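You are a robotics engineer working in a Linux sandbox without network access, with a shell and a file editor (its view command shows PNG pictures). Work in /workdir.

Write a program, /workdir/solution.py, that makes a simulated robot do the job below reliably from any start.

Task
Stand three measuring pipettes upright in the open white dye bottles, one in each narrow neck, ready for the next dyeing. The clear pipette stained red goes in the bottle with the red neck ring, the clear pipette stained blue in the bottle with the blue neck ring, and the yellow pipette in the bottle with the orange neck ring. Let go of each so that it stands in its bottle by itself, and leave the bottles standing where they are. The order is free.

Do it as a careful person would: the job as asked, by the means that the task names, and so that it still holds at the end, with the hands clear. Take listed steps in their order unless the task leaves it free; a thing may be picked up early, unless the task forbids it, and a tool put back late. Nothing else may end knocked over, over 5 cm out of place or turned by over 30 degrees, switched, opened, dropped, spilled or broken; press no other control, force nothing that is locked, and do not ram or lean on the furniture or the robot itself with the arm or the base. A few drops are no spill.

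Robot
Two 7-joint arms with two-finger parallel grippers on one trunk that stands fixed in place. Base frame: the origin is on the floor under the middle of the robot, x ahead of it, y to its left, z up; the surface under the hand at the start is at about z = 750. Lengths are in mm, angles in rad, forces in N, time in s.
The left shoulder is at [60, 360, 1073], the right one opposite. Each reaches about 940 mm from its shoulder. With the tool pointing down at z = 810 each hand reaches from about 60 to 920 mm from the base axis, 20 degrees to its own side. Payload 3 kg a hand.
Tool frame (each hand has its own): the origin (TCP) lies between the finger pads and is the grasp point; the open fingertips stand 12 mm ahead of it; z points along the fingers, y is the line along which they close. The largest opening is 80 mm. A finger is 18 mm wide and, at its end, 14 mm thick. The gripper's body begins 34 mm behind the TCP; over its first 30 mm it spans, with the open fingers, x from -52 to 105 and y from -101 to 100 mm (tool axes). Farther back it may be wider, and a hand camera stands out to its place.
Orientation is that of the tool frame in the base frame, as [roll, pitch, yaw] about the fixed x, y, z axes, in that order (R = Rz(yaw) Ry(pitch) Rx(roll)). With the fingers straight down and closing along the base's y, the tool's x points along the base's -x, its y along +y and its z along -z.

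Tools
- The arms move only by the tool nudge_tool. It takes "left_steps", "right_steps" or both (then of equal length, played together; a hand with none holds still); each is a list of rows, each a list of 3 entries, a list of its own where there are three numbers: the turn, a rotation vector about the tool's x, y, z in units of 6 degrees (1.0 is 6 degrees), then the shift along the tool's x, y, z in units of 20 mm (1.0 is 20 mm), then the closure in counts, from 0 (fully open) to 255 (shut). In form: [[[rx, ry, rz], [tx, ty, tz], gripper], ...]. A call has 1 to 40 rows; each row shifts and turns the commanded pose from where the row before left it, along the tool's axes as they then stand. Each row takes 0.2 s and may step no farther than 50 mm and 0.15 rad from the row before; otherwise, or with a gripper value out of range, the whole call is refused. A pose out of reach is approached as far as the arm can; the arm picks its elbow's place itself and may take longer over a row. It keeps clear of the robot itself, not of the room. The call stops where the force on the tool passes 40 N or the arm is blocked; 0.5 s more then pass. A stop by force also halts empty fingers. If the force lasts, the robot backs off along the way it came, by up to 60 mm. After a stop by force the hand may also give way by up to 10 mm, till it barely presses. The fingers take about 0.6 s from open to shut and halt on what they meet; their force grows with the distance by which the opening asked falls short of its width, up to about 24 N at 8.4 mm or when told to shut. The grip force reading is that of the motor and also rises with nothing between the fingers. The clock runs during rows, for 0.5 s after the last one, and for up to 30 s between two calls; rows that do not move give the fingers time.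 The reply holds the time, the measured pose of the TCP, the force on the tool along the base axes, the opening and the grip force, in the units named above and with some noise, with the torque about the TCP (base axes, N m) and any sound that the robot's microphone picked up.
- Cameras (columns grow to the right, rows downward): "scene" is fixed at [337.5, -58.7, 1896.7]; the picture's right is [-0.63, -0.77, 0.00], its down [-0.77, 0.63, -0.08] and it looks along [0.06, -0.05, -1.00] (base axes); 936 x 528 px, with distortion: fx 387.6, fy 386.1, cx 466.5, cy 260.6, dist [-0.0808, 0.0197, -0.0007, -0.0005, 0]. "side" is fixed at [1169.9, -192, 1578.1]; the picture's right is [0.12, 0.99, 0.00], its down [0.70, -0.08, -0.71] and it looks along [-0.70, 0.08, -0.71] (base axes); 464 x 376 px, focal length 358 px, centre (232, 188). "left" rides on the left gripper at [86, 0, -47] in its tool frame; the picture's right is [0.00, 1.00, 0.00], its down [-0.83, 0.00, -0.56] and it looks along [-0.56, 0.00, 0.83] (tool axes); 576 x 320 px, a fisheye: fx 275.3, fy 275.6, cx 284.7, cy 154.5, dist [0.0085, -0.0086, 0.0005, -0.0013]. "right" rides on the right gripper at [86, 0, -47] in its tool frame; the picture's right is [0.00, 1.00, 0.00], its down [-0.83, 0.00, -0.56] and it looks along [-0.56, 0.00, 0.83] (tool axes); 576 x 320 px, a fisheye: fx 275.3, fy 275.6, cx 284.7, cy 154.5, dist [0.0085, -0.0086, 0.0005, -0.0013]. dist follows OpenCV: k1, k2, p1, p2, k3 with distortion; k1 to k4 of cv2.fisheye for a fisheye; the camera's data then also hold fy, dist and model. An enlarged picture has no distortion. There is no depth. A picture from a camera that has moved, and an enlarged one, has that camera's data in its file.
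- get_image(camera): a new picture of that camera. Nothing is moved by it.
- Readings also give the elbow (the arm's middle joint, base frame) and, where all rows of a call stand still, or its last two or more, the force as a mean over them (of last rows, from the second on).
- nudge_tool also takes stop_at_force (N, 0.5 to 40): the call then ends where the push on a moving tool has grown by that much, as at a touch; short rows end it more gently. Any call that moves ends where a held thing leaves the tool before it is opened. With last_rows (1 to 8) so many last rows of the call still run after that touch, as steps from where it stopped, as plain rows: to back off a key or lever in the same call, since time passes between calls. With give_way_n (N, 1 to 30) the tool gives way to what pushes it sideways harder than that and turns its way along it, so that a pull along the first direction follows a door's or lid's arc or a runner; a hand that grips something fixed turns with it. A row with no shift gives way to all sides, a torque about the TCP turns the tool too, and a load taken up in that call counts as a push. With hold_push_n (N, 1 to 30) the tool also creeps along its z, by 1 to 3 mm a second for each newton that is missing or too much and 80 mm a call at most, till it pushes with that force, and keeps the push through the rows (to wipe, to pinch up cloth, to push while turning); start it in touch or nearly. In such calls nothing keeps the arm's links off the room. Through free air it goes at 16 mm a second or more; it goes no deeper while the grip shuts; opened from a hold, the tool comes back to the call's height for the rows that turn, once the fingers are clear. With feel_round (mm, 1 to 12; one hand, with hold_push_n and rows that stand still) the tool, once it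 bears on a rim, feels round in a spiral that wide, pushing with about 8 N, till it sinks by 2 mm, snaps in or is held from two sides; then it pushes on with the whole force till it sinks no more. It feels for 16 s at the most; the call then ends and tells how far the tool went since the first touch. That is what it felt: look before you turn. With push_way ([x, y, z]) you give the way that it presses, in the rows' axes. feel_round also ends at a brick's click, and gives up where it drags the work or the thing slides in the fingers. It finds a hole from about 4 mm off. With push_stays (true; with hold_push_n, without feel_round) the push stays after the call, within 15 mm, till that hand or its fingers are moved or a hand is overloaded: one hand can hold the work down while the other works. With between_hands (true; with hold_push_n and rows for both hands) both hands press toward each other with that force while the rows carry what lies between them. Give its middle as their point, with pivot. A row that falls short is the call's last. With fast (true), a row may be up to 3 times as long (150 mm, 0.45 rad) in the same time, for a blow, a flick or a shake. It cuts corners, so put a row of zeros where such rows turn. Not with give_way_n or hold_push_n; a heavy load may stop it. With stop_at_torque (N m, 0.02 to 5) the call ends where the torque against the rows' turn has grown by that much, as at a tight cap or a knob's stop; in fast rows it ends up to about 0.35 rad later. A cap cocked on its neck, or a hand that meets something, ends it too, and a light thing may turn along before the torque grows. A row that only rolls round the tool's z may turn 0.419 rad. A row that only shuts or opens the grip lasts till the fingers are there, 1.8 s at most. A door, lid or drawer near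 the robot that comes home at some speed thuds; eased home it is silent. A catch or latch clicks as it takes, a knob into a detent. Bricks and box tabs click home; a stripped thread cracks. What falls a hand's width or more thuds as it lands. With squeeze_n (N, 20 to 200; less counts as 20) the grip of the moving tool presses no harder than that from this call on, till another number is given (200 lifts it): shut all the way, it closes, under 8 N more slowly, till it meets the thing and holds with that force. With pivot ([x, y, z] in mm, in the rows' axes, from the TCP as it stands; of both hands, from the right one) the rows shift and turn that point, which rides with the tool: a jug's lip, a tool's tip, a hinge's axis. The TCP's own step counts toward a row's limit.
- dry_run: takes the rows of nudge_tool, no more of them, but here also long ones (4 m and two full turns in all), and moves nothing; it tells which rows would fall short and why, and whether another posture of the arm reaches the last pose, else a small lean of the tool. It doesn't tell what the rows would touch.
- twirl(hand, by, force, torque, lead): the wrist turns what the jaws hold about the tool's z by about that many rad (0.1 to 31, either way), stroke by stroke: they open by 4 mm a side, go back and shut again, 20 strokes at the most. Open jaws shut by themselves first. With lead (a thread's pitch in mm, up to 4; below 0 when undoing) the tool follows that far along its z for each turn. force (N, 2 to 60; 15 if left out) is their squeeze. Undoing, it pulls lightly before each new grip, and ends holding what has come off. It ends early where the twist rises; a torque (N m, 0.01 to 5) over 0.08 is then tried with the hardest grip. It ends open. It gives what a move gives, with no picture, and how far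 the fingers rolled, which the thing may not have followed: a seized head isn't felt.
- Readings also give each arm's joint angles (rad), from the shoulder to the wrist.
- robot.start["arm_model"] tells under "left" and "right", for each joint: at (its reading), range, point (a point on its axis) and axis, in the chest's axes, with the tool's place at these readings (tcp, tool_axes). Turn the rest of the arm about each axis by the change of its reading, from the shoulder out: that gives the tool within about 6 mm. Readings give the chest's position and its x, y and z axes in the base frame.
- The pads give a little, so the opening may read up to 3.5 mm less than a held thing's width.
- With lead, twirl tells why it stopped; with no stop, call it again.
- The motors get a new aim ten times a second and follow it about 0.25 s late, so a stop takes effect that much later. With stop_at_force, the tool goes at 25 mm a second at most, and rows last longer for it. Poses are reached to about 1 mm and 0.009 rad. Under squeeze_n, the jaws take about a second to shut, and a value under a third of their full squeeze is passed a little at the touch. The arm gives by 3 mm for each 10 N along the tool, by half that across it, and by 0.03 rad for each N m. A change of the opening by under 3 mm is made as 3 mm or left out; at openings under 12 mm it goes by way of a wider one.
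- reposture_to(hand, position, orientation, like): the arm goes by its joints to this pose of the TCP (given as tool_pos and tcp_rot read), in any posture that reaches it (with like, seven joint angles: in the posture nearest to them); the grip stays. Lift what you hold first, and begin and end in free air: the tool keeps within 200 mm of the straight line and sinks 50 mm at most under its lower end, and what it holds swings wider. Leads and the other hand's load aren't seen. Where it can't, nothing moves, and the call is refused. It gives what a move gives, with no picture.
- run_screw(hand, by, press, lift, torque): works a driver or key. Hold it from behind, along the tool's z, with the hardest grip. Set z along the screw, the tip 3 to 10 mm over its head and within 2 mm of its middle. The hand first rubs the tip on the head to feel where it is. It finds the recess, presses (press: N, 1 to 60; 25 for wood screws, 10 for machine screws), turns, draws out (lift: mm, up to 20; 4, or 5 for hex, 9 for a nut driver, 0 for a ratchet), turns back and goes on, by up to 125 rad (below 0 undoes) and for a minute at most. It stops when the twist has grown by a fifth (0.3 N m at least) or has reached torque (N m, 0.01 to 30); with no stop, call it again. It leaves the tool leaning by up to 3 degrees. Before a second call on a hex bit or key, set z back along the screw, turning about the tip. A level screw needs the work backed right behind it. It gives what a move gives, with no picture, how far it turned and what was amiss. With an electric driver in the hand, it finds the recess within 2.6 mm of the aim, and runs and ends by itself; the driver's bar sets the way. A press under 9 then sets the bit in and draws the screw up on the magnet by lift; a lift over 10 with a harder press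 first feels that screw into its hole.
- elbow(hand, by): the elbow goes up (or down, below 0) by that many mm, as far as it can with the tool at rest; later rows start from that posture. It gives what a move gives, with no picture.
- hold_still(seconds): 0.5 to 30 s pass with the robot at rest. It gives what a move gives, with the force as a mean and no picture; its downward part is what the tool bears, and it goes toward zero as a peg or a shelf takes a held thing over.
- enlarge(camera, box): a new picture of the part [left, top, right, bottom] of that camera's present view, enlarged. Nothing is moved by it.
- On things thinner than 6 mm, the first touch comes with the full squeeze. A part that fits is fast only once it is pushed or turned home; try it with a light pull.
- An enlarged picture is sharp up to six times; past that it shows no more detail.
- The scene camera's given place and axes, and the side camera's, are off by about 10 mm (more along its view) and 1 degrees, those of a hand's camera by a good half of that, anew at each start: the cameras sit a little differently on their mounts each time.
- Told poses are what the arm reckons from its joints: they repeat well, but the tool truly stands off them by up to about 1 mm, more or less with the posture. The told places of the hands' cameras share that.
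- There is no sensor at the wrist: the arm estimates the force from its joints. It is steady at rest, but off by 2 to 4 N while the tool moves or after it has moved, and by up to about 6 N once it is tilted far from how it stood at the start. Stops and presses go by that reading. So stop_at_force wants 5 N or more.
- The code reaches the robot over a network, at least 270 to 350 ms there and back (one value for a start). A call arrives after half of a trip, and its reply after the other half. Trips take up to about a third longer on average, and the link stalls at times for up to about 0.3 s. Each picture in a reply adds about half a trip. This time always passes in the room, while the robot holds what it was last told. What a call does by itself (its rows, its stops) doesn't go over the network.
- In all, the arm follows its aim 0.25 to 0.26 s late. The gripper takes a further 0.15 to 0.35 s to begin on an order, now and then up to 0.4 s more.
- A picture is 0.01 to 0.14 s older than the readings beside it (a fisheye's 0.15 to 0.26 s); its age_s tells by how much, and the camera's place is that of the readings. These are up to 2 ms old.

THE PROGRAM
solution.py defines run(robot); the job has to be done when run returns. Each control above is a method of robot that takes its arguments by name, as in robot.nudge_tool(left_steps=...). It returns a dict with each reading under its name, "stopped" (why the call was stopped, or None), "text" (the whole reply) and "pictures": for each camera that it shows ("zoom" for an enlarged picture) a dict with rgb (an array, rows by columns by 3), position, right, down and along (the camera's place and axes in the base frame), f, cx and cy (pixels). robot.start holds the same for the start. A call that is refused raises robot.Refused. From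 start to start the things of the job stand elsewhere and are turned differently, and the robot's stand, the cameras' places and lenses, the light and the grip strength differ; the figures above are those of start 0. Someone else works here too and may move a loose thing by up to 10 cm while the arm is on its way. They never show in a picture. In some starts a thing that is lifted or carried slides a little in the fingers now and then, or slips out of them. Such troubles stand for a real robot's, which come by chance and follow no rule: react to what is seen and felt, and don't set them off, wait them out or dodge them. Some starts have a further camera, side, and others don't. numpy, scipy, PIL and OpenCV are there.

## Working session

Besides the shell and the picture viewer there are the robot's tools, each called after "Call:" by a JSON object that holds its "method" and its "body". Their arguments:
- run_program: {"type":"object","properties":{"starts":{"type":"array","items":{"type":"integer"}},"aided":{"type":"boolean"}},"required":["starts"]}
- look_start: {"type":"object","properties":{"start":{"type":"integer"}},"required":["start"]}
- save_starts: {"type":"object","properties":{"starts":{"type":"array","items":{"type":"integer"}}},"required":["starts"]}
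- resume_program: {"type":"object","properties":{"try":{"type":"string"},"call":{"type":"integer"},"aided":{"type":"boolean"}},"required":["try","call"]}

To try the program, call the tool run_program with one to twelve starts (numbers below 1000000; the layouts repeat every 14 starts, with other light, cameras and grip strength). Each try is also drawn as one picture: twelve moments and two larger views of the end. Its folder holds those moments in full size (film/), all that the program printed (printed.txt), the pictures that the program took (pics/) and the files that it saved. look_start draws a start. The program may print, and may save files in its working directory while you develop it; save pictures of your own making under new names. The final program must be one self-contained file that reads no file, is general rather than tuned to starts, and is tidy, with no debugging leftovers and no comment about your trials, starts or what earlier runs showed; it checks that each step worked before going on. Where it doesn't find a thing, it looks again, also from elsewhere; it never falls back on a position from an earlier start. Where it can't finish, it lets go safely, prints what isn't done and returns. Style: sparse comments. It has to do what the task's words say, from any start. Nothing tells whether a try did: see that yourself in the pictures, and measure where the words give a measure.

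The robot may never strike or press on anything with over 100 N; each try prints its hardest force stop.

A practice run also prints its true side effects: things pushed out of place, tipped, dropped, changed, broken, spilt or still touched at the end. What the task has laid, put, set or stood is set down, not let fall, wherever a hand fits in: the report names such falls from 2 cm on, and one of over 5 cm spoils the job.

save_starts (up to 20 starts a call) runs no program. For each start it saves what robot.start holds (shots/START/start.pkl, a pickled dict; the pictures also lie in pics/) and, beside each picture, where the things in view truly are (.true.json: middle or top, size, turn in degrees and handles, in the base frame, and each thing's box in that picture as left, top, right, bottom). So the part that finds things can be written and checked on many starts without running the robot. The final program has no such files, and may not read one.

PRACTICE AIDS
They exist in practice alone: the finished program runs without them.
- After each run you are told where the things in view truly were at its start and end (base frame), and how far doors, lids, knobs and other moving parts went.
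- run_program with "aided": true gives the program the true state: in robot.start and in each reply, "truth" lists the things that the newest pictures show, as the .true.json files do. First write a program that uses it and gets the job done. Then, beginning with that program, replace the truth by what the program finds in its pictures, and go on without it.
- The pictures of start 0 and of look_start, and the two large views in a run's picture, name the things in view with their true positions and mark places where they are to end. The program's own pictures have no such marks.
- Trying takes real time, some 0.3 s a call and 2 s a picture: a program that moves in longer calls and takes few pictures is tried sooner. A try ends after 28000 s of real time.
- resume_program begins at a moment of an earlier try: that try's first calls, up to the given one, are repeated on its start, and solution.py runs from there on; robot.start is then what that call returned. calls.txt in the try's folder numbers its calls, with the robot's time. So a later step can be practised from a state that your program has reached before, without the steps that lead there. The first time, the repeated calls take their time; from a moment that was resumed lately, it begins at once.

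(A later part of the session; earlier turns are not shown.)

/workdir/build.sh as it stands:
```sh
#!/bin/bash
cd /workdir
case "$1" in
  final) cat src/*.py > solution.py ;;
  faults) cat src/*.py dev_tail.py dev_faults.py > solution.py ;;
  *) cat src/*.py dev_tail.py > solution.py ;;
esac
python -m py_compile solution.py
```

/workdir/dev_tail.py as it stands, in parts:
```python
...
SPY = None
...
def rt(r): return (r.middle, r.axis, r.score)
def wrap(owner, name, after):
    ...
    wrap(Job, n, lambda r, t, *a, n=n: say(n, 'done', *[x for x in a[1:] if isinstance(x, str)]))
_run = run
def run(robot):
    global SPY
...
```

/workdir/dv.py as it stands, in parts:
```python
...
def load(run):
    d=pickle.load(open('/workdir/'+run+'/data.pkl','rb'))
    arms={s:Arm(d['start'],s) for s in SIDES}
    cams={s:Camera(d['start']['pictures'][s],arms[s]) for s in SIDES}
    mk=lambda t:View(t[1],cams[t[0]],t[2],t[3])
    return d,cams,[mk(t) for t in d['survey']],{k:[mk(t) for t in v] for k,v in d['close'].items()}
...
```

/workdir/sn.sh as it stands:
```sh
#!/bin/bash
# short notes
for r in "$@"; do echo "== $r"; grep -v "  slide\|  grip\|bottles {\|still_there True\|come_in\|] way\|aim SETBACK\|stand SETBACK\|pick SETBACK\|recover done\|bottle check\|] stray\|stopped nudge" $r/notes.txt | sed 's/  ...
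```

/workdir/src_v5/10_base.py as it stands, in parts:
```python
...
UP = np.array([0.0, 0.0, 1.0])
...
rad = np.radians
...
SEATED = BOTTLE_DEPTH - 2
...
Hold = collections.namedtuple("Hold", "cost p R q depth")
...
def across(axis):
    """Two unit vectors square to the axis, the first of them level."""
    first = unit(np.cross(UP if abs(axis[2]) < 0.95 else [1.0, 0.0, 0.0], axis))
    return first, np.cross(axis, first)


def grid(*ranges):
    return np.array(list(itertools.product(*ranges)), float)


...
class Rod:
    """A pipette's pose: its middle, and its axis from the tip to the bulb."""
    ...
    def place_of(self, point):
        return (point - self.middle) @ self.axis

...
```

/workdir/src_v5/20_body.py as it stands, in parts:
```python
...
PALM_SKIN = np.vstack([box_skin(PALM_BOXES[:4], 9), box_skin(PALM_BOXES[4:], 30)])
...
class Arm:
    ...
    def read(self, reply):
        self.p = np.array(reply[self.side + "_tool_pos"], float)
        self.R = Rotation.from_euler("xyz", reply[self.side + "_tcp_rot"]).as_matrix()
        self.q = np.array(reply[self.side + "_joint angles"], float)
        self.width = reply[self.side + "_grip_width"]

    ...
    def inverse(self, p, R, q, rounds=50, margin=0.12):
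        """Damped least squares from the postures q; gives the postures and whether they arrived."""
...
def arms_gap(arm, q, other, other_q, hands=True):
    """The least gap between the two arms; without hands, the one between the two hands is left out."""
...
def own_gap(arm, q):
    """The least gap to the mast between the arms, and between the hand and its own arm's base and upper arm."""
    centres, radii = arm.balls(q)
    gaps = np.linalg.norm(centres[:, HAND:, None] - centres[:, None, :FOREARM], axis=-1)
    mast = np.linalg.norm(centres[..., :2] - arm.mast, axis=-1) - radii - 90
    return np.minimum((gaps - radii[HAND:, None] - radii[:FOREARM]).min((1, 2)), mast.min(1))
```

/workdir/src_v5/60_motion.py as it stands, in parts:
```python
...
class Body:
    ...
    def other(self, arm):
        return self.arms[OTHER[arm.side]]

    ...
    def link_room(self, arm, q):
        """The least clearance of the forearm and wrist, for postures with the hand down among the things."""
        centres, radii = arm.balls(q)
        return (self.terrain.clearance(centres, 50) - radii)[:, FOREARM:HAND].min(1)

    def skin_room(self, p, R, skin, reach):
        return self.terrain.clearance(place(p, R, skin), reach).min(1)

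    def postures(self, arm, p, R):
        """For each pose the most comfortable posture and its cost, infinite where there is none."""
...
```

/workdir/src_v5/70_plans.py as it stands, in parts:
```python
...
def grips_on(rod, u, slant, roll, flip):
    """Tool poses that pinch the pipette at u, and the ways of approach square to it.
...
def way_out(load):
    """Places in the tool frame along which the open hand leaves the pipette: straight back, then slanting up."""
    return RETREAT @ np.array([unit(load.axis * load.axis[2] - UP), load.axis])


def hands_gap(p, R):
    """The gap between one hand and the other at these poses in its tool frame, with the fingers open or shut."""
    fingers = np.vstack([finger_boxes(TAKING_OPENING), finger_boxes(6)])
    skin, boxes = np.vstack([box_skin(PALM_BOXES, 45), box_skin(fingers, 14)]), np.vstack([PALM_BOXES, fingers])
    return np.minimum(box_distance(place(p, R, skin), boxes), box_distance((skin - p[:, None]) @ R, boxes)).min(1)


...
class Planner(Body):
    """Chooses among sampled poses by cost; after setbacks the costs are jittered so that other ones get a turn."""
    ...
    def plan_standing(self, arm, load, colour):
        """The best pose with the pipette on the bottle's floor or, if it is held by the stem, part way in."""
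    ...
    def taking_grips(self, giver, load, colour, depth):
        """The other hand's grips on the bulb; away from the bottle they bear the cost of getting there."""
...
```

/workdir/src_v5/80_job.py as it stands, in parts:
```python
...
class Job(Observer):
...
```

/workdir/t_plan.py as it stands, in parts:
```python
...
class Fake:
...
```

```bash
cd /workdir && cat t_plan.py; cat src/50_terrain.py; python - <<'E'
s=open('dev_tail.py').read()
add='''
def state(self, tag, **kw):
    pickle.dump(dict(measured=self.terrain.measured.astype(np.float16), bottles=dict(self.terrain.bottles), work=self.terrain.work, filled=self.terrain.filled,
                     arms={s: dict(p=a.p, R=a.R, q=a.q, width=a.width, opening=a.opening, load=a.load and rt(a.load)) for s, a in self.arms.items()}, **kw), open('state_%03d_%s.pkl' % (SPY.n, tag), 'wb'))
_ho = Job.hand_over
def _hand_over(self, giver, colour, depth=None):
    state(self, 'over', giver=giver.side, colour=colour, depth=depth)
    return _ho(self, giver, colour, depth)
Job.hand_over = _hand_over
wrap(Job, 'hover', lambda r, t, self, arm, colour: state(self, 'hover', giver=arm.side, colour=colour, plan=tuple(r)))
_run = run
'''
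if 'def state(' not in s:
    s=s.replace("_run = run\n",add)
    open('dev_tail.py','w').write(s)
E
./build.sh
```

```text
from dv import *
import time
class Fake:
    def __init__(s,start): s.start=start
def parked(P):
    for arm in P.arms.values():
        spot=arm.shoulder+[330,180*np.sign(arm.shoulder[1]),170]; q,_=P.postures(arm,spot[None],np.diag([-1.,1,-1])[None]); arm.q=q[0]; arm.p=spot; arm.R=np.diag([-1.,1,-1]); arm.load=None
def rekey(B): return {('yellow' if k=='orange' else k):v for k,v in B.items()}
def setup(run):
    d=pickle.load(open(run+'/data.pkl','rb'))
    P=Planner(Fake(d['start'])); parked(P)
    B,out=pickle.load(open(run+'/terr.pkl','rb')); P.terrain.bottles=rekey(B)
    P.terrain.work=[o[0] for o in out.values()]
    return P,out
def describe(P,r,c,lay=False):
    t=time.time()
    try:
        arm,g,q=P.plan_grip(r,c)
        s='%s u=%d a=%.0f flip=%d roll=%d open=%d cost %.2f off %.1f'%(arm.side,g.kind[0],np.degrees(g.kind[1]),g.kind[2],np.degrees(np.arcsin(g.R[2,1])),g.opening,g.cost,np.linalg.norm(g.p-r.at(g.kind[0])))
        t=time.time()-t; aloft=by_stem(g.load) and c not in WET
        pl=(P.plan_offer if aloft else P.plan_standing)(arm,g.load,c)
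        if pl:
            s+=' | %s %.2f z=%s'%('offer %s'%pl.p.round() if aloft else 'stand d=%.0f'%pl.depth,pl.cost,pl.R[:,2])
            if by_stem(g.load):
                tk=P.plan_taking(arm,g.load,pl,P.taking_grips(arm,g.load,c,pl.depth)); s+=' | take %.2f z=%s'%(tk.cost,tk.R[:,2])
        else: s+=' NO STANDING'
        if lay:
            arm.load=g.load; p,R,_=P.plan_laying(arm,c); l=g.load.from_tool(p,R); arm.load=None
            s+='\n      lay %s %s -> '%(l.middle.round(),l.axis)+describe(P,Rod(np.append(l.middle[:2],754.7),heading(np.arctan2(l.axis[1],l.axis[0]),rad(1.9))),c)
    except Setback as e:
        s=str(e); t=0
        for a in P.arms.values(): a.load=None
    return '%4.1fs '%t+s
def one(run):
    cv2.setNumThreads(1)
    P,out=setup(run); L=[]
    for n,(m,a,H) in out.items():
        c=n.split('-')[0].split()[0]
        r=Rod(m,a); P.terrain.measured=H.copy(); P.terrain.filled={'yellow':set(),'red':{'yellow'},'blue':{'yellow','red'}}[c]; P.terrain.leave_out(r)
        L.append('%s %s %s'%(run[-7:],n[:4],describe(P,r,c)))
    return '\n'.join(L)
def from_terr(f):
    d0=pickle.load(open('runs/009_start5/data.pkl','rb')); P=Planner(Fake(d0['start'])); parked(P)
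    T=pickle.load(open(f,'rb')); t=P.terrain; t.measured=T['measured'].astype(np.float32); t.bottles=rekey(T['bottles']); t.work=T['work']; t.filled=set(rekey(dict.fromkeys(T['filled'])))
    return P,Rod(*T['rod']),T['colour']
def two(f):
    cv2.setNumThreads(1)
    P,r,c=from_terr(f); return '%s %s %s'%(f[5:],c,describe(P,r,c,LAY))
LAY='lay' in sys.argv
if __name__=='__main__':
    import multiprocessing as mp
    F=[a for a in sys.argv[1:] if a!='lay']
    with mp.Pool(2) as p:
        for s in (p.imap(two,F) if F else p.imap(one,RUNS)): print(s,flush=True)


# ---------------------------------------------------------------- what stands on the table

class Terrain:
    """Heights over the table. What has not been measured counts as cluttered, more so far from the work."""

    CELL = 2.0
    ORIGIN = np.array([0.0, -900.0])
    SHAPE = (900, 650)

    def __init__(self):
        self.y, self.x = np.indices(self.SHAPE) * self.CELL + self.ORIGIN[::-1, None, None]
        self.measured = np.full(self.SHAPE, np.nan, np.float32)
        self.bottles, self.filled, self.work = {}, set(), []
        self.spread = {}

    def changed(self):
        self.spread = {}

    def mark(self, colour, filled):
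        self.filled = self.filled | {colour} if filled else self.filled - {colour}
        self.changed()

    def cells(self, points):
        cells = np.rint((np.asarray(points)[..., :2] - self.ORIGIN) / self.CELL).astype(int)
        cells = np.clip(cells, 0, np.array(self.SHAPE[::-1]) - 1)
        return cells[..., 1], cells[..., 0]

    def measure(self, views, middle, reach, hidden=()):
        """Take over new heights round the middle; farther out, where fewer views meet, they may only lower old ones."""
        rows, columns = self.cells([middle[:2] - reach, middle[:2] + reach])
        bounds = (self.ORIGIN + self.CELL * np.column_stack([columns, rows])).ravel()
        window, heights = (slice(*rows), slice(*columns)), relief(views, bounds, self.CELL, hidden)
        fresh = (np.hypot(self.x - middle[0], self.y - middle[1])[window] < 0.8 * reach) & ~np.isnan(heights)
        self.measured[window] = np.where(fresh, heights, np.fmin(heights, self.measured[window]))
        self.changed()

    def leave_out(self, rod):
        """Put in the pipette's place what lies on either side of it, and level the ground that it lies on."""
        side, width = across(rod.axis)[0], 11.0
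        offsets = np.dstack([self.x - rod.middle[0], self.y - rod.middle[1]])
        u, v = offsets @ rod.axis[:2] / (rod.axis[:2] @ rod.axis[:2]), offsets @ side[:2]
        ground = min(rod.at(BULB)[2] - radius_at(BULB), TABLE + 4)
        self.measured[(self.measured < ground + 5.5) & (np.hypot(u, v) < 200)] = ground
        strip = (np.abs(u) < HALF + 10) & (np.abs(v) < width)
        u, share = u[strip], 0.5 + 0.5 * v[strip] / width
        left, right = (self.measured[self.cells(rod.at(u) + sign * width * side)] for sign in (1, -1))
        under = np.maximum(rod.at(u)[:, 2] - radius_at(u), ground)
        beside = np.minimum(share * left + (1 - share) * right, self.measured[strip])
        self.measured[strip] = np.where(np.abs(v[strip]) < 8, np.fmin(beside, under), beside)
        self.changed()

    def heights(self, reach):
        """The highest thing within that reach of each cell."""
        if reach not in self.spread:
            cells = round(reach / self.CELL)
            self.spread[reach] = cv2.dilate(self.heights(0), disc(cells)) if reach else self.compose()
        return self.spread[reach]

    def compose(self):
        away = np.full(self.SHAPE, np.inf)
        for point in self.work + list(self.bottles.values()):
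            away = np.minimum(away, np.hypot(self.x - point[0], self.y - point[1]))
        heights = TABLE + np.interp(away, (130, 170, 240, 300), (60, 120, 120, 265))
        heights = np.where(np.isnan(self.measured), heights, self.measured)
        for colour, rim in self.bottles.items():
            r = np.hypot(self.x - rim[0], self.y - rim[1])
            shape = rim[2] - np.interp(r, (NECK, NECK + 1, RING + 1, BODY + 1), (0, 15, 17, SHOULDER_DROP - 6))
            heights = np.where(r < BODY + 1, shape, heights)
            heights[r < BODY + 9] = np.minimum(heights, shape)[r < BODY + 9]
            if colour in self.filled:
                heights[r < BODY] = rim[2] + 2 * HALF - BOTTLE_DEPTH + 6
        return heights.astype(np.float32)

    def clearance(self, points, reach):
        return points[..., 2] - self.heights(reach)[self.cells(points)]
```

Call:
{"method": "run_program", "body": {"starts": [351], "aided": false}}

```text
start 351: the program ran to its end; ended at 508 s after 179 calls; force stops 0; side effects: none; picture: runs/029_start351/film.png
truly, at the start (base frame, mm): red-stained pipette middle [807.0, 1.0, 801.0], turned 154.0 degrees; dye bottle middle [490.0, 100.0, 808.0], turned 90.0 degrees; blue-stained pipette middle [922.0, -186.0, 800.0], turned 93.0 degrees; dye bottle middle [440.0, -50.0, 808.0], turned 90.0 degrees; yellow pipette middle [649.0, 183.0, 755.0], turned 4.0 degrees; dye bottle middle [470.0, 220.0, 808.0], turned 90.0 degrees; lid middle [420.0, 500.0, 861.0], turned 84.0 degrees; orange-dotted dough ball middle [655.0, -180.0, 774.0], turned 90.0 degrees; plastic bowl middle [610.0, -310.0, 780.0], turned 90.0 degrees; orange-flecked dough ball middle [675.0, -268.0, 774.0], turned 90.0 degrees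; scrap of dried leaf middle [458.0, -218.0, 752.0], turned 90.0 degrees; spray bottle trigger middle [472.0, 632.0, 975.0], turned to -0.0 degrees (shut 0.0, open 20.0); plastic bowl middle [585.0, 300.0, 777.0], turned 90.0 degrees; blue-patched dough ball middle [722.0, -251.0, 775.0], turned 90.0 degrees; split dough ball middle [721.0, -119.0, 774.0], turned 90.0 degrees; dark dried chickpea middle [451.0, -321.0, 754.0], turned 90.0 degrees
truly, at the end (base frame, mm): red-stained pipette middle [488.0, 103.0, 828.0], turned 89.0 degrees; dye bottle middle [490.0, 100.0, 808.0], turned 90.0 degrees; blue-stained pipette middle [439.0, -49.0, 833.0], turned -1.0 degrees; dye bottle middle [440.0, -50.0, 808.0], turned 90.0 degrees; yellow pipette middle [469.0, 226.0, 827.0], turned -72.0 degrees; dye bottle middle [470.0, 220.0, 808.0], turned 90.0 degrees; spray bottle trigger middle [472.0, 632.0, 975.0], turned to -0.0 degrees (shut 0.0, open 20.0); lid middle [420.0, 500.0, 861.0], turned 84.0 degrees; spray bottle middle [440.0, 650.0, 885.0], turned 150.0 degrees; unopened bag of flour middle [415.0, -690.0, 834.0], turned 82.0 degrees; dye bottle middle [420.0, 500.0, 808.0], turned 84.0 degrees
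truly, parts that move: spray bottle trigger turns from 0 (shut) to 20 (open) degrees: -0 at the start, -0 to -0 on the way, -0 at the end; yellow pipette bulb slides from 0 (shut) to 6 (open) mm: -0 at the start, -0 to 6 on the way, -0 at the end; red-stained pipette bulb slides from 0 (shut) to 6 (open) mm: -0 at the start, -0 to 6 on the way, -0 at the end; green pipette bulb slides from 0 (shut) to 6 (open) mm: -0 at the start, -0 to -0 on the way, -0 at the end; blue-stained pipette bulb slides from 0 (shut) to 6 (open) mm: -0 at the start, -0 to 2.1 on the way, -0 at the end; kitchen scale tare button slides from 0 (shut) to 2 (open) mm: -0 at the start, -0 to -0 on the way, -0 at the end
```

```bash
cd /workdir && cp final_v2.py solution.py && ./sn.sh runs/029_start351 | cut -c1-220 | grep -E "plan_grip|hover|fit_load|come_in|way" ; ls runs/029_start351/state*; cat dv.py
```

```text
[ 36  116s] plan_grip 1s left u=56 a=75 flip=-1 roll=-0 open=34 cost 1.34 [703.1 186.8 763.8] 0.93 m=[647.5 183.1 754.4] a=[0.997, 0.067, 0.032]
[ 48  150s] hover left 0s cost 0.69 depth 110.0 z [-0.93, -0.25, -0.26]
[ 54  159s] fit_load 0.3s left 0.72 m=[-48.6  -3.4  20.8] a=[0.966, 0.0, -0.258] shift 5.0 w 6.5
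[ 79  231s] plan_grip 2s left u=12 a=56 flip=1 roll=11 open=24 cost 2.84 [800.4   4.4 815.8] 0.94 m=[ 8.051e+02 -7.000e-01  8.006e+02] a=[-0.821, 0.406, 0.4]
[ 91  265s] hover left 0s cost 3.16 depth 39.6 z [-0.41, -0.72, -0.56]
[ 96  274s] fit_load 0.3s left 0.44 m=[ 8.9  1.1 20.6] a=[-0.83, -0.01, -0.557] shift 7.1 w 6.5
[127  374s] plan_grip 4s right u=-28 a=76 flip=1 roll=-36 open=34 cost 2.98 [ 916.9 -213.8  807.2] 0.84 m=[ 920.4 -185.6  800.1] a=[-0.055, 0.998, -0.007]
[140  412s] hover right 0s cost 3.21 depth 21.8 z [-0.84, 0.49, -0.24]
[146  423s] fit_load 0.3s right 0.38 m=[-29.    0.9   2. ] a=[-0.968, -0.004, -0.252] shift 1.7 w 6.8
runs/029_start351/state_048_hover.pkl
runs/029_start351/state_091_hover.pkl
runs/029_start351/state_100_over.pkl
runs/029_start351/state_140_hover.pkl
runs/029_start351/state_150_over.pkl
import pickle, glob, sys, numpy as np, cv2
src=''.join(open(f).read() for f in sorted(glob.glob('/workdir/src/*.py')))
import os
if open('/workdir/lib.py').read()!=src: open('/workdir/lib.tmp%d'%os.getpid(),'w').write(src); os.replace('/workdir/lib.tmp%d'%os.getpid(),'/workdir/lib.py')
from lib import *
import lib
RUNS=['runs/008_start10']+['runs/009_start%d'%s for s in (5,2,6,12,9)]
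def load(run):
    d=pickle.load(open('/workdir/'+run+'/data.pkl','rb'))
    arms={s:Arm(d['start'],s) for s in SIDES}
    cams={s:Camera(d['start']['pictures'][s],arms[s]) for s in SIDES}
    mk=lambda t:View(t[1],cams[t[0]],t[2],t[3])
    return d,cams,[mk(t) for t in d['survey']],{k:[mk(t) for t in v] for k,v in d['close'].items()}
def sheet(ims,cols,out,scale=1):
    h=max(i.shape[0] for i in ims); w=max(i.shape[1] for i in ims)
    rows=(len(ims)+cols-1)//cols
    S=np.zeros((rows*h,cols*w,3),np.uint8)
    for k,i in enumerate(ims):
        i=np.clip(i,0,255).astype(np.uint8)
        if i.ndim==2: i=np.dstack([i]*3)
        S[k//cols*h:k//cols*h+i.shape[0],k%cols*w:k%cols*w+i.shape[1]]=i
    if scale!=1: S=cv2.resize(S,None,fx=scale,fy=scale,interpolation=cv2.INTER_AREA if scale<1 else cv2.INTER_LINEAR)
    cv2.imwrite(out,S[...,::-1])
def true_rod(d,name):
    t=[t for t in d['truth'] if t['name']==name][-1]
    return Rod(t['centre'],heading(rad(t['yaw']),rad(t['tilt'])))
NAMES=['yellow pipette','red-stained pipette','blue-stained pipette','green pipette']
def calibrated(run):
    import os
    d,c,sv,cl=load(run); f='/workdir/'+run+'/cal.pkl'
    if not os.path.exists(f):
        calibrate(sv); pickle.dump({s:c[s].error for s in SIDES},open(f,'wb'))
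    e=pickle.load(open(f,'rb'))
    for s in SIDES: c[s].error=e[s]; balance_colours(c[s],sv)
    for v in sv+sum(cl.values(),[]): v.settle()
    return d,c,sv,cl
np.set_printoptions(precision=2,suppress=True,linewidth=200)
def crop(v,centre,half=110,z=None,rods=(),cols=((0,255,0),(255,0,255),(255,255,0),(0,255,255)),scale=2):
    im=np.clip(v.rgb,0,255).astype(np.uint8).copy(); im=cv2.resize(im,None,fx=scale,fy=scale,interpolation=cv2.INTER_CUBIC)
    for r,c in zip(rods,list(cols)*9):
        P=v.project(silhouette(v.position,r.middle[None],r.axis[None],OUTLINE)[0][0])
        for p in P: cv2.circle(im,tuple(np.rint(((p+.5)*scale-.5)*16).astype(int)),8,c,-1,cv2.LINE_AA,4)
    c=v.project(np.asarray(centre,float))*scale; h=int(half/v.pixel_size(centre)*scale)
    return cv2.resize(cv2.getRectSubPix(im,(2*h,2*h),(float(c[0]),float(c[1]))),(440,440),interpolation=cv2.INTER_AREA)
```

```bash
cd /workdir && export OMP_NUM_THREADS=1 OPENBLAS_NUM_THREADS=1 && cat > t_take.py <<'E'
from t_plan import *
def restore(f):
    d0=pickle.load(open('runs/009_start5/data.pkl','rb')); P=Planner(Fake(d0['start']))
    T=pickle.load(open(f,'rb')); t=P.terrain; t.measured=T['measured'].astype(np.float32); t.bottles=T['bottles']; t.work=T['work']; t.filled=T['filled']
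    for s,a in T['arms'].items():
        A=P.arms[s]; A.p,A.R,A.q,A.width,A.opening=(a[k] for k in ('p','R','q','width','opening')); A.load=a['load'] and Rod(*a['load'])
    return P,T
def why(self,giver,load,hold,grips):
    taker=self.other(giver); path=hold.p+way_out(load)@hold.R.T
    out,reached=giver.inverse(path[[2,-1]],hold.R,[hold.q]*2)
    print('  giver: grips',len(grips[2]),'reached',reached,'own',own_gap(giver,out),'link',self.link_room(giver,out),'palm',self.skin_room(path,hold.R[None],PALM_SKIN,6))
    if not len(grips[2]): return
    p,R=hold.p+grips[0]@hold.R.T,hold.R@grips[1]; q,cost=self.postures(taker,p,R)
    seated=p-(SEATED-hold.depth)*UP
    low,r1=taker.inverse(seated,R,q,rounds=12); high,r2=taker.inverse(p+100*hold.R@load.axis,R,q,rounds=12)
    gap=np.min([arms_gap(taker,own,giver,other[None],hands=False) for own,other in ((q,hold.q),(high,hold.q),(q,out[0]),(q,out[1]))],axis=0)
    print(np.column_stack([cost,grips[2],r1,r2,gap,self.link_room(taker,low),self.skin_room(seated,R,PALM_SKIN,6),R[:,:,2]]))
if __name__=='__main__':
  for f in sys.argv[1:]:
    P,T=restore(f); g=P.arms[T['giver']]; print(f,T['colour'],T['depth'],'u',g.load.place_of(np.zeros(3)),g.q)
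    why(P,g,g.load,Hold(0,g.p,g.R,g.q,T['depth']),P.taking_grips(g,g.load,T['colour'],T['depth']))
    pl=P.plan_standing(g,g.load,T['colour']); print('  standing',pl and (pl.cost,pl.depth))
E
python t_take.py runs/029_start351/state_*_over.pkl
```

```text
runs/029_start351/state_100_over.pkl red 39.62621364327936 u 18.88617132039763 [ 0.15  0.3   0.09  2.2   0.97  1.25 -2.48]
  giver: grips 2 reached [ True  True] own [167.48 171.02] link [199.92 127.77] palm [ 26.25  12.5   12.52  63.47 109.27 102.27]
[[ 0.61  1.71  1.    1.   55.18 56.9  38.45  0.33  0.55 -0.77]
 [ 0.77  1.71  1.    1.   19.41 83.58 58.09  0.33  0.55 -0.77]]
  standing (np.float64(2.507826420361424), np.float64(40.0))
runs/029_start351/state_150_over.pkl blue 22.05448416325305 u -27.544020945734943 [ 0.27  0.65  0.07  1.85  0.82  1.74 -2.64]
  giver: grips 45 reached [ True  True] own [164.64 167.06] link [137.58 193.29] palm [12.72  5.94 11.52 72.97 77.08 96.03]
[[  0.71   0.36   1.     1.    -1.05 199.65  55.74  -0.02   0.    -1.  ]
 [  0.16   0.61   1.     1.   -16.88 221.9   55.76  -0.02   0.    -1.  ]
 [  0.2    0.45   1.     1.    -9.12 222.9   55.76  -0.02   0.    -1.  ]
 [  0.25   0.5    1.     1.     9.92 228.59  55.75  -0.02   0.    -1.  ]
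 [  0.29   0.5    1.     1.    44.09 217.15  55.75  -0.02   0.    -1.  ]
 [  0.33   0.61   1.     1.    19.66 221.88  55.74  -0.02   0.    -1.  ]
 [  0.37   0.36   1.     1.    -0.89 222.89  55.74  -0.02   0.    -1.  ]
 [  0.41   0.61   1.     1.   -16.93 228.6   55.76  -0.02   0.    -1.  ]
 [  0.46   0.45   1.     1.    -9.13 217.17  55.76  -0.02   0.    -1.  ]
 [  0.5    0.5    1.     1.     3.41 221.9   55.75  -0.02   0.    -1.  ]
 [  0.92   0.5    1.     1.   -18.04 238.92  55.75  -0.02   0.    -1.  ]
 [  2.02   0.61   1.     1.   -13.6  169.57  55.74  -0.02   0.    -1.  ]
 [  0.71   0.32   1.     1.    -2.38 200.28  63.74  -0.02   0.    -1.  ]
 [  0.16   0.57   1.     1.   -18.54 223.41  63.76  -0.02   0.    -1.  ]
 [  0.2    0.75   1.     1.    -7.69 223.4   63.75  -0.02   0.    -1.  ]
 [  0.24   0.82   1.     1.    11.13 229.06  63.75  -0.02   0.    -1.  ]
 [  0.29   0.75   1.     1.    45.05 217.68  63.75  -0.02   0.    -1.  ]
 [  0.33   0.57   1.     1.    20.17 223.39  63.74  -0.02   0.    -1.  ]
 [  0.37   0.32   1.     1.    -2.35 223.39  63.74  -0.02   0.    -1.  ]
 [  0.41   0.57   1.     1.   -18.57 229.07  63.76  -0.02   0.    -1.  ]
 [  0.45   0.75   1.     1.    -7.7  217.7   63.75  -0.02   0.    -1.  ]
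 [  0.5    0.82   1.     1.     2.25 223.42  63.75  -0.02   0.    -1.  ]
 [  0.92   0.75   1.     1.   -20.58 239.39  63.75  -0.02   0.    -1.  ]
 [  2.04   0.57   1.     1.   -12.48 173.15  63.74  -0.02   0.    -1.  ]
 [  1.62   0.74   1.     1.   -40.82 122.34  52.91   0.31   0.56  -0.77]
 [  0.29   0.74   1.     1.   -40.84 165.55  52.91   0.31   0.56  -0.77]
 [  1.55   0.89   1.     1.   -22.81  96.64  52.93   0.55   0.32  -0.77]
 [  0.37   0.89   1.     1.   -22.74 181.6   52.93   0.55   0.32  -0.77]
 [  0.78   0.72   1.     1.     5.81 104.88  53.02   0.63  -0.    -0.78]
 [  0.52   0.72   1.     1.     5.82 189.24  53.02   0.63  -0.    -0.78]
 [  0.44   0.79   1.     1.    48.69 225.58  52.98   0.54  -0.32  -0.78]
 [  0.69   0.79   1.     1.    43.06 200.06  52.98   0.54  -0.32  -0.78]
 [  0.8    0.72   1.     1.    74.67 185.23  43.88   0.31  -0.56  -0.77]
 [  0.59   0.72   1.     1.    38.59 185.98  43.88   0.31  -0.56  -0.77]
 [  0.7    0.9    1.     1.    55.03 212.43  52.84  -0.02  -0.64  -0.77]
 [  0.44   0.9    1.     1.    42.13 212.42  52.84  -0.02  -0.64  -0.77]
 [  0.6    0.74   1.     1.    14.2  205.44 -26.4   -0.34  -0.55  -0.76]
 [  0.35   0.74   1.     1.    14.35 205.64  57.97  -0.34  -0.55  -0.76]
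 [  0.54   1.36   1.     1.    -6.12  96.49  43.92  -0.57  -0.32  -0.76]
 [  0.29   1.36   1.     1.    -6.    95.67  43.92  -0.57  -0.32  -0.76]
 [  0.32   1.28   1.     1.   -26.51 151.74  57.91  -0.66   0.    -0.76]
 [  0.35   1.34   1.     1.   -45.39 191.98  57.9   -0.57   0.33  -0.76]
 [  0.35   1.26   1.     1.   -60.07 168.91  57.94  -0.33   0.56  -0.76]
 [  1.88   1.39   1.     1.   -85.43 185.8   58.02  -0.01   0.64  -0.76]
 [  0.33   1.39   1.     1.   -85.59 186.7   58.02  -0.01   0.64  -0.76]]
  standing (np.float64(2.4901942810058935), np.float64(23.573314547513405))
```

```bash
cd /workdir && export OMP_NUM_THREADS=1 OPENBLAS_NUM_THREADS=1 && cat > t_take2.py <<'E'
from t_take import *
def make(extra):
    def second_grips(load):
        rolls = rad(np.arange(0, 360, 30))
        u, slant, roll, flip = np.vstack([grid((58, 66), [0], rolls, [1]), grid([60], [rad(40)], rolls, (1, -1))]+[grid([a],[rad(b)],rolls,(1,-1)) for a,b in extra]).T
        level, upper = across(load.axis)
        p, R, _ = grips_on(load, u, slant, np.arctan2(level[1], upper[1]) + roll, flip)
        gaps = np.min([hands_gap(p - shift, R) - np.linalg.norm(shift) / 20
                       for shift in (-40 * load.axis, *way_out(load))], axis=0)
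        cost = 0.5 * np.abs(np.sin(roll)) + 0.3 * slant + 0.04 * (u - 58) + 0.1 * np.maximum(16 - gaps, 0)
        global G; G=gaps
        return p[gaps > 6], R[gaps > 6], cost[gaps > 6]
    return second_grips
P,T=restore('runs/029_start351/state_100_over.pkl'); g=P.arms[T['giver']]
for extra in ([],[(64,40)],[(60,65)],[(62,60)],[(60,80)]):
    lib.second_grips=make(extra); row=[]
    for du in (-7,0,2,4,7,10,14):
        l=Rod(g.load.middle-du*g.load.axis,g.load.axis); pl=P.plan_standing(g,l,'red')
        row.append('u=%.0f n=%d gap %.0f %s'%(l.place_of(np.zeros(3)),(G>6).sum(),G.max(),pl and '%.2f'%pl.cost))
    print(extra,' | '.join(row))
E
python t_take2.py
```

```text
[] u=12 n=2 gap 7 2.71 | u=19 n=2 gap 7 2.47 | u=21 n=0 gap 5 None | u=23 n=0 gap 4 None | u=26 n=0 gap 1 None | u=29 n=0 gap -1 None | u=33 n=0 gap -1 None
[(64, 40)] u=12 n=2 gap 7 2.71 | u=19 n=4 gap 9 2.45 | u=21 n=2 gap 8 2.37 | u=23 n=2 gap 7 2.51 | u=26 n=0 gap 4 None | u=29 n=0 gap 2 None | u=33 n=0 gap -1 None
[(60, 65)] u=12 n=2 gap 7 2.71 | u=19 n=2 gap 7 2.47 | u=21 n=0 gap 5 None | u=23 n=0 gap 4 None | u=26 n=0 gap 1 None | u=29 n=0 gap -1 None | u=33 n=0 gap -1 None
[(62, 60)] u=12 n=2 gap 7 2.71 | u=19 n=2 gap 7 2.47 | u=21 n=0 gap 5 None | u=23 n=0 gap 4 None | u=26 n=0 gap 2 None | u=29 n=0 gap 0 None | u=33 n=0 gap -1 None
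[(60, 80)] u=12 n=2 gap 7 2.71 | u=19 n=2 gap 7 2.47 | u=21 n=0 gap 5 None | u=23 n=0 gap 4 None | u=26 n=0 gap 1 None | u=29 n=0 gap -1 None | u=33 n=0 gap -1 None
```

```bash
cd /workdir && export OMP_NUM_THREADS=1 OPENBLAS_NUM_THREADS=1 && cat > t_take3.py <<'E'
from t_take import *
P,T=restore('runs/029_start351/state_100_over.pkl'); g=P.arms[T['giver']]
rolls = rad(np.arange(0, 360, 15))
for du in (-17,-7,0,4,8):
    load=Rod(g.load.middle-du*g.load.axis,g.load.axis); print('u=%.0f'%load.place_of(np.zeros(3)))
    for uu in (60,66):
        row=[]
        for sl in (0,20,30,40,50,60,75,90):
            u, slant, roll, flip = grid([uu],[rad(sl)],rolls,(1,-1)).T
            level, upper = across(load.axis)
            p, R, _ = grips_on(load, u, slant, np.arctan2(level[1], upper[1]) + roll, flip)
            G = np.array([hands_gap(p - shift, R) - np.linalg.norm(shift) / 20 for shift in (-40 * load.axis, *way_out(load))])
            gaps=G.min(0); b=gaps.argmax()
            row.append('%d: %.0f (n=%d r=%.0f k=%d)'%(sl,gaps[b],(gaps>6).sum(),np.degrees(roll[b]),G[:,b].argmin()))
        print('  ',uu,' | '.join(row))
E
python t_take3.py
```

```text
u=2
   60 0: 1 (n=0 r=90 k=1) | 20: 3 (n=0 r=90 k=1) | 30: 3 (n=0 r=90 k=1) | 40: 1 (n=0 r=90 k=1) | 50: 0 (n=0 r=30 k=1) | 60: 0 (n=0 r=30 k=1) | 75: 0 (n=0 r=45 k=1) | 90: 0 (n=0 r=45 k=1)
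   66 0: 2 (n=0 r=270 k=1) | 20: 1 (n=0 r=90 k=1) | 30: 0 (n=0 r=30 k=1) | 40: 0 (n=0 r=30 k=1) | 50: 0 (n=0 r=45 k=1) | 60: 0 (n=0 r=30 k=1) | 75: 0 (n=0 r=30 k=1) | 90: 0 (n=0 r=45 k=1)
u=12
   60 0: 0 (n=0 r=60 k=1) | 20: 5 (n=0 r=90 k=1) | 30: 7 (n=2 r=90 k=1) | 40: 7 (n=2 r=90 k=1) | 50: 5 (n=0 r=90 k=1) | 60: 4 (n=0 r=90 k=1) | 75: 3 (n=0 r=90 k=1) | 90: 2 (n=0 r=90 k=1)
   66 0: 0 (n=0 r=45 k=1) | 20: 3 (n=0 r=90 k=1) | 30: 5 (n=0 r=90 k=1) | 40: 4 (n=0 r=90 k=1) | 50: 2 (n=0 r=90 k=1) | 60: 1 (n=0 r=90 k=1) | 75: 0 (n=0 r=45 k=1) | 90: 0 (n=0 r=45 k=1)
u=19
   60 0: -1 (n=0 r=90 k=2) | 20: 5 (n=0 r=90 k=0) | 30: 6 (n=2 r=90 k=0) | 40: 7 (n=2 r=90 k=0) | 50: 6 (n=0 r=90 k=0) | 60: 4 (n=0 r=90 k=0) | 75: 4 (n=0 r=90 k=0) | 90: 5 (n=0 r=90 k=0)
   66 0: 0 (n=0 r=60 k=1) | 20: 5 (n=0 r=90 k=1) | 30: 7 (n=2 r=90 k=1) | 40: 8 (n=2 r=90 k=1) | 50: 6 (n=0 r=90 k=1) | 60: 4 (n=0 r=90 k=1) | 75: 3 (n=0 r=90 k=1) | 90: 3 (n=0 r=90 k=1)
u=23
   60 0: -1 (n=0 r=90 k=2) | 20: 2 (n=0 r=90 k=0) | 30: 3 (n=0 r=90 k=0) | 40: 4 (n=0 r=90 k=0) | 50: 3 (n=0 r=90 k=0) | 60: 2 (n=0 r=90 k=0) | 75: 1 (n=0 r=90 k=0) | 90: 2 (n=0 r=90 k=0)
   66 0: 0 (n=0 r=60 k=1) | 20: 6 (n=0 r=90 k=1) | 30: 8 (n=2 r=90 k=0) | 40: 8 (n=2 r=90 k=0) | 50: 7 (n=2 r=90 k=0) | 60: 6 (n=0 r=90 k=0) | 75: 5 (n=0 r=90 k=1) | 90: 5 (n=0 r=90 k=1)
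u=27
   60 0: -1 (n=0 r=90 k=2) | 20: -1 (n=0 r=90 k=0) | 30: -0 (n=0 r=90 k=0) | 40: 1 (n=0 r=90 k=0) | 50: 1 (n=0 r=90 k=0) | 60: 0 (n=0 r=90 k=0) | 75: -1 (n=0 r=90 k=0) | 90: -2 (n=0 r=90 k=0)
   66 0: -1 (n=0 r=75 k=2) | 20: 4 (n=0 r=90 k=0) | 30: 5 (n=0 r=90 k=0) | 40: 5 (n=0 r=90 k=0) | 50: 5 (n=0 r=90 k=0) | 60: 3 (n=0 r=90 k=0) | 75: 2 (n=0 r=90 k=0) | 90: 3 (n=0 r=90 k=0)
```

```bash
cd /workdir && export OMP_NUM_THREADS=1 OPENBLAS_NUM_THREADS=1 && F=$(ls runs/026_*/terr_*.pkl runs/029_*/terr_*.pkl) && python t_plan.py $F > /tmp/before.txt; python - <<'E'
p='src/70_plans.py'; s=open(p).read()
old='''    rolls = rad(np.arange(0, 360, 30))
    u, slant, roll, flip = np.vstack([grid((58, 66), [0], rolls, [1]), grid([60], [rad(40)], rolls, (1, -1))]).T
'''
new='''    rolls = rad(np.arange(0, 360, 30))
    u, slant, roll, flip = np.vstack([grid((58, 66), [0], rolls, [1]), grid((60, 66), [rad(40)], rolls, (1, -1))]).T
'''
assert old in s; open(p,'w').write(s.replace(old,new))
E
python t_plan.py $F > /tmp/after.txt; paste -d'\n' /tmp/before.txt /tmp/after.txt | grep -v yellow | cut -c1-200; awk 'length>120 {print FILENAME": "FNR}' src/*.py
```

```text
026_start308/terr_078.pkl red  4.3s right u=-18 a=76 flip=1 roll=0 open=24 cost 0.83 off 5.3 | stand d=40 1.51 z=[-0.69  0.69 -0.24] | take 0.98 z=[-0.  0. -1.]
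026_start308/terr_078.pkl red  6.0s right u=-18 a=76 flip=1 roll=0 open=24 cost 0.83 off 5.3 | stand d=40 1.51 z=[-0.69  0.69 -0.24] | take 0.98 z=[-0.  0. -1.]
026_start308/terr_127.pkl blue  7.9s right u=-18 a=76 flip=1 roll=0 open=34 cost 0.06 off 5.0 | stand d=33 2.92 z=[-0.84  0.49 -0.24] | take 1.74 z=[ 0.32 -0.56 -0.77]
026_start308/terr_127.pkl blue  9.3s right u=-18 a=76 flip=1 roll=0 open=34 cost 0.06 off 5.0 | stand d=33 2.69 z=[-0.84  0.49 -0.24] | take 1.51 z=[ 0.32 -0.56 -0.77]
026_start309/terr_082.pkl red  0.7s right u=-18 a=60 flip=1 roll=-10 open=24 cost 2.59 off 10.5 | stand d=39 2.63 z=[-0.61  0.61 -0.5 ] | take 2.00 z=[ 0. -0. -1.]
026_start309/terr_082.pkl red  0.9s right u=-18 a=60 flip=1 roll=-10 open=24 cost 2.59 off 10.5 | stand d=39 2.63 z=[-0.61  0.61 -0.5 ] | take 2.00 z=[ 0. -0. -1.]
026_start309/terr_131.pkl blue  4.2s right u=-28 a=76 flip=1 roll=-35 open=34 cost 2.88 off 8.5 | stand d=22 2.91 z=[-0.84  0.49 -0.24] | take 0.67 z=[-0. -0. -1.]
026_start309/terr_131.pkl blue  5.7s right u=-28 a=76 flip=1 roll=-35 open=34 cost 2.88 off 8.5 | stand d=22 2.91 z=[-0.84  0.49 -0.24] | take 0.67 z=[-0. -0. -1.]
026_start310/terr_089.pkl red  3.9s right u=-18 a=76 flip=1 roll=-11 open=24 cost 1.87 off 9.5 | stand d=40 1.34 z=[-0.84  0.49 -0.24] | take 0.76 z=[-0. -0. -1.]
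026_start310/terr_089.pkl red  5.1s right u=-18 a=76 flip=1 roll=-11 open=24 cost 1.87 off 9.5 | stand d=40 1.34 z=[-0.84  0.49 -0.24] | take 0.76 z=[-0. -0. -1.]
026_start310/terr_139.pkl blue  5.8s right u=-18 a=76 flip=1 roll=-11 open=24 cost 0.27 off 5.0 | stand d=35 2.18 z=[-0.69  0.69 -0.24] | take 0.98 z=[-0.  0. -1.]
026_start310/terr_139.pkl blue  7.1s right u=-18 a=76 flip=1 roll=-11 open=24 cost 0.27 off 5.0 | stand d=35 2.18 z=[-0.69  0.69 -0.24] | take 0.98 z=[-0.  0. -1.]
026_start312/terr_085.pkl red  3.1s right u=-18 a=68 flip=1 roll=0 open=24 cost 0.22 off 5.0 | stand d=40 1.99 z=[-0.66  0.66 -0.37] | take 1.38 z=[ 0. -0. -1.]
026_start312/terr_085.pkl red  3.9s right u=-18 a=68 flip=1 roll=0 open=24 cost 0.22 off 5.0 | stand d=40 1.99 z=[-0.66  0.66 -0.37] | take 1.38 z=[ 0. -0. -1.]
026_start312/terr_133.pkl blue  5.8s right u=-28 a=68 flip=1 roll=-23 open=34 cost 0.39 off 4.9 | stand d=30 2.62 z=[-0.46  0.8  -0.37] | take 1.13 z=[ 0. -0. -1.]
026_start312/terr_133.pkl blue  7.7s right u=-28 a=68 flip=1 roll=-23 open=34 cost 0.39 off 4.9 | stand d=30 2.62 z=[-0.46  0.8  -0.37] | take 1.13 z=[ 0. -0. -1.]
026_start313/terr_082.pkl red  2.5s right u=-18 a=76 flip=1 roll=0 open=24 cost 0.21 off 5.0 | stand d=40 1.47 z=[-0.84  0.49 -0.24] | take 0.92 z=[ 0. -0. -1.]
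026_start313/terr_082.pkl red  3.2s right u=-18 a=76 flip=1 roll=0 open=24 cost 0.21 off 5.0 | stand d=40 1.47 z=[-0.84  0.49 -0.24] | take 0.92 z=[ 0. -0. -1.]
026_start313/terr_134.pkl blue  7.5s right u=-18 a=68 flip=1 roll=0 open=34 cost 0.00 off 3.1 | stand d=40 2.90 z=[-0.66  0.66 -0.37] | take 2.18 z=[ 0. -0. -1.]
026_start313/terr_134.pkl blue  9.9s right u=-18 a=68 flip=1 roll=0 open=34 cost 0.00 off 3.1 | stand d=40 2.90 z=[-0.66  0.66 -0.37] | take 2.18 z=[ 0. -0. -1.]
026_start318/terr_082.pkl red  1.0s right u=-13 a=60 flip=1 roll=-10 open=24 cost 2.65 off 12.1 | stand d=40 2.68 z=[-0.61  0.61 -0.5 ] | take 2.11 z=[ 0. -0. -1.]
026_start318/terr_082.pkl red  1.1s right u=-13 a=60 flip=1 roll=-10 open=24 cost 2.65 off 12.1 | stand d=40 2.68 z=[-0.61  0.61 -0.5 ] | take 2.11 z=[ 0. -0. -1.]
026_start318/terr_097.pkl red  1.5s right u=-18 a=60 flip=1 roll=-10 open=24 cost 2.48 off 10.2 | stand d=39 2.65 z=[-0.61  0.61 -0.5 ] | take 2.02 z=[ 0. -0. -1.]
026_start318/terr_097.pkl red  2.0s right u=-18 a=60 flip=1 roll=-10 open=24 cost 2.48 off 10.2 | stand d=39 2.65 z=[-0.61  0.61 -0.5 ] | take 2.02 z=[ 0. -0. -1.]
026_start318/terr_148.pkl blue  4.1s right u=-28 a=76 flip=1 roll=-35 open=34 cost 2.83 off 8.0 | stand d=23 2.78 z=[-0.84  0.49 -0.24] | take 0.68 z=[-0.  0. -1.]
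026_start318/terr_148.pkl blue  5.7s right u=-28 a=76 flip=1 roll=-35 open=34 cost 2.83 off 8.0 | stand d=23 2.78 z=[-0.84  0.49 -0.24] | take 0.68 z=[-0.  0. -1.]
026_start319/terr_075.pkl red  4.6s right u=-18 a=76 flip=1 roll=0 open=24 cost 0.20 off 4.0 | stand d=40 1.46 z=[-0.84  0.49 -0.24] | take 0.88 z=[-0.  0. -1.]
026_start319/terr_075.pkl red  6.6s right u=-18 a=76 flip=1 roll=0 open=24 cost 0.20 off 4.0 | stand d=40 1.46 z=[-0.84  0.49 -0.24] | take 0.88 z=[-0.  0. -1.]
026_start319/terr_125.pkl blue  7.3s right u=-18 a=90 flip=-1 roll=0 open=34 cost 0.00 off 1.7 | stand d=40 2.84 z=[-0.71  0.71 -0.  ] | take 1.38 z=[ 0.62 -0.17 -0.77]
026_start319/terr_125.pkl blue 10.6s right u=-18 a=90 flip=-1 roll=0 open=34 cost 0.00 off 1.7 | stand d=40 2.84 z=[-0.71  0.71 -0.  ] | take 1.38 z=[ 0.62 -0.17 -0.77]
026_start321/terr_080.pkl red  2.1s right u=-13 a=60 flip=1 roll=-10 open=24 cost 2.80 off 11.7 | stand d=40 2.88 z=[-0.61  0.61 -0.5 ] | take 2.31 z=[ 0. -0. -1.]
026_start321/terr_080.pkl red  2.5s right u=-13 a=60 flip=1 roll=-10 open=24 cost 2.80 off 11.7 | stand d=40 2.88 z=[-0.61  0.61 -0.5 ] | take 2.31 z=[ 0. -0. -1.]
026_start321/terr_095.pkl red  0.8s right u=-18 a=60 flip=1 roll=-10 open=24 cost 2.29 off 11.7 | stand d=39 2.55 z=[-0.61  0.61 -0.5 ] | take 1.92 z=[ 0. -0. -1.]
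026_start321/terr_095.pkl red  1.0s right u=-18 a=60 flip=1 roll=-10 open=24 cost 2.29 off 11.7 | stand d=39 2.55 z=[-0.61  0.61 -0.5 ] | take 1.92 z=[ 0. -0. -1.]
026_start321/terr_146.pkl blue  4.0s right u=-28 a=76 flip=1 roll=-35 open=34 cost 2.80 off 8.3 | stand d=22 2.83 z=[-0.84  0.49 -0.24] | take 0.67 z=[ 0. -0. -1.]
026_start321/terr_146.pkl blue  5.8s right u=-28 a=76 flip=1 roll=-35 open=34 cost 2.80 off 8.3 | stand d=22 2.83 z=[-0.84  0.49 -0.24] | take 0.67 z=[ 0. -0. -1.]
029_start351/terr_077.pkl red  2.5s left u=12 a=56 flip=1 roll=10 open=24 cost 2.84 off 11.7 | stand d=40 2.95 z=[-0.41 -0.72 -0.56] | take 2.20 z=[ 0.32  0.56 -0.77]
029_start351/terr_077.pkl red  2.9s left u=12 a=56 flip=1 roll=10 open=24 cost 2.84 off 11.7 | stand d=40 2.95 z=[-0.41 -0.72 -0.56] | take 2.20 z=[ 0.32  0.56 -0.77]
029_start351/terr_125.pkl blue  4.1s right u=-28 a=76 flip=1 roll=-35 open=34 cost 2.98 off 8.6 | stand d=22 2.81 z=[-0.84  0.49 -0.24] | take 0.67 z=[-0. -0. -1.]
029_start351/terr_125.pkl blue  5.5s right u=-28 a=76 flip=1 roll=-35 open=34 cost 2.98 off 8.6 | stand d=22 2.81 z=[-0.84  0.49 -0.24] | take 0.67 z=[-0. -0. -1.]
```

```bash
cd /workdir && ./build.sh && cat sn.sh
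```

```text
#!/bin/bash
# short notes
for r in "$@"; do echo "== $r"; grep -v "  slide\|  grip\|bottles {\|still_there True\|come_in\|] way\|aim SETBACK\|stand SETBACK\|pick SETBACK\|recover done\|bottle check\|] stray\|stopped nudge" $r/notes.txt | sed 's/ | 0\.[23].*//; s/ base .*//' | cut -c1-170; done
```

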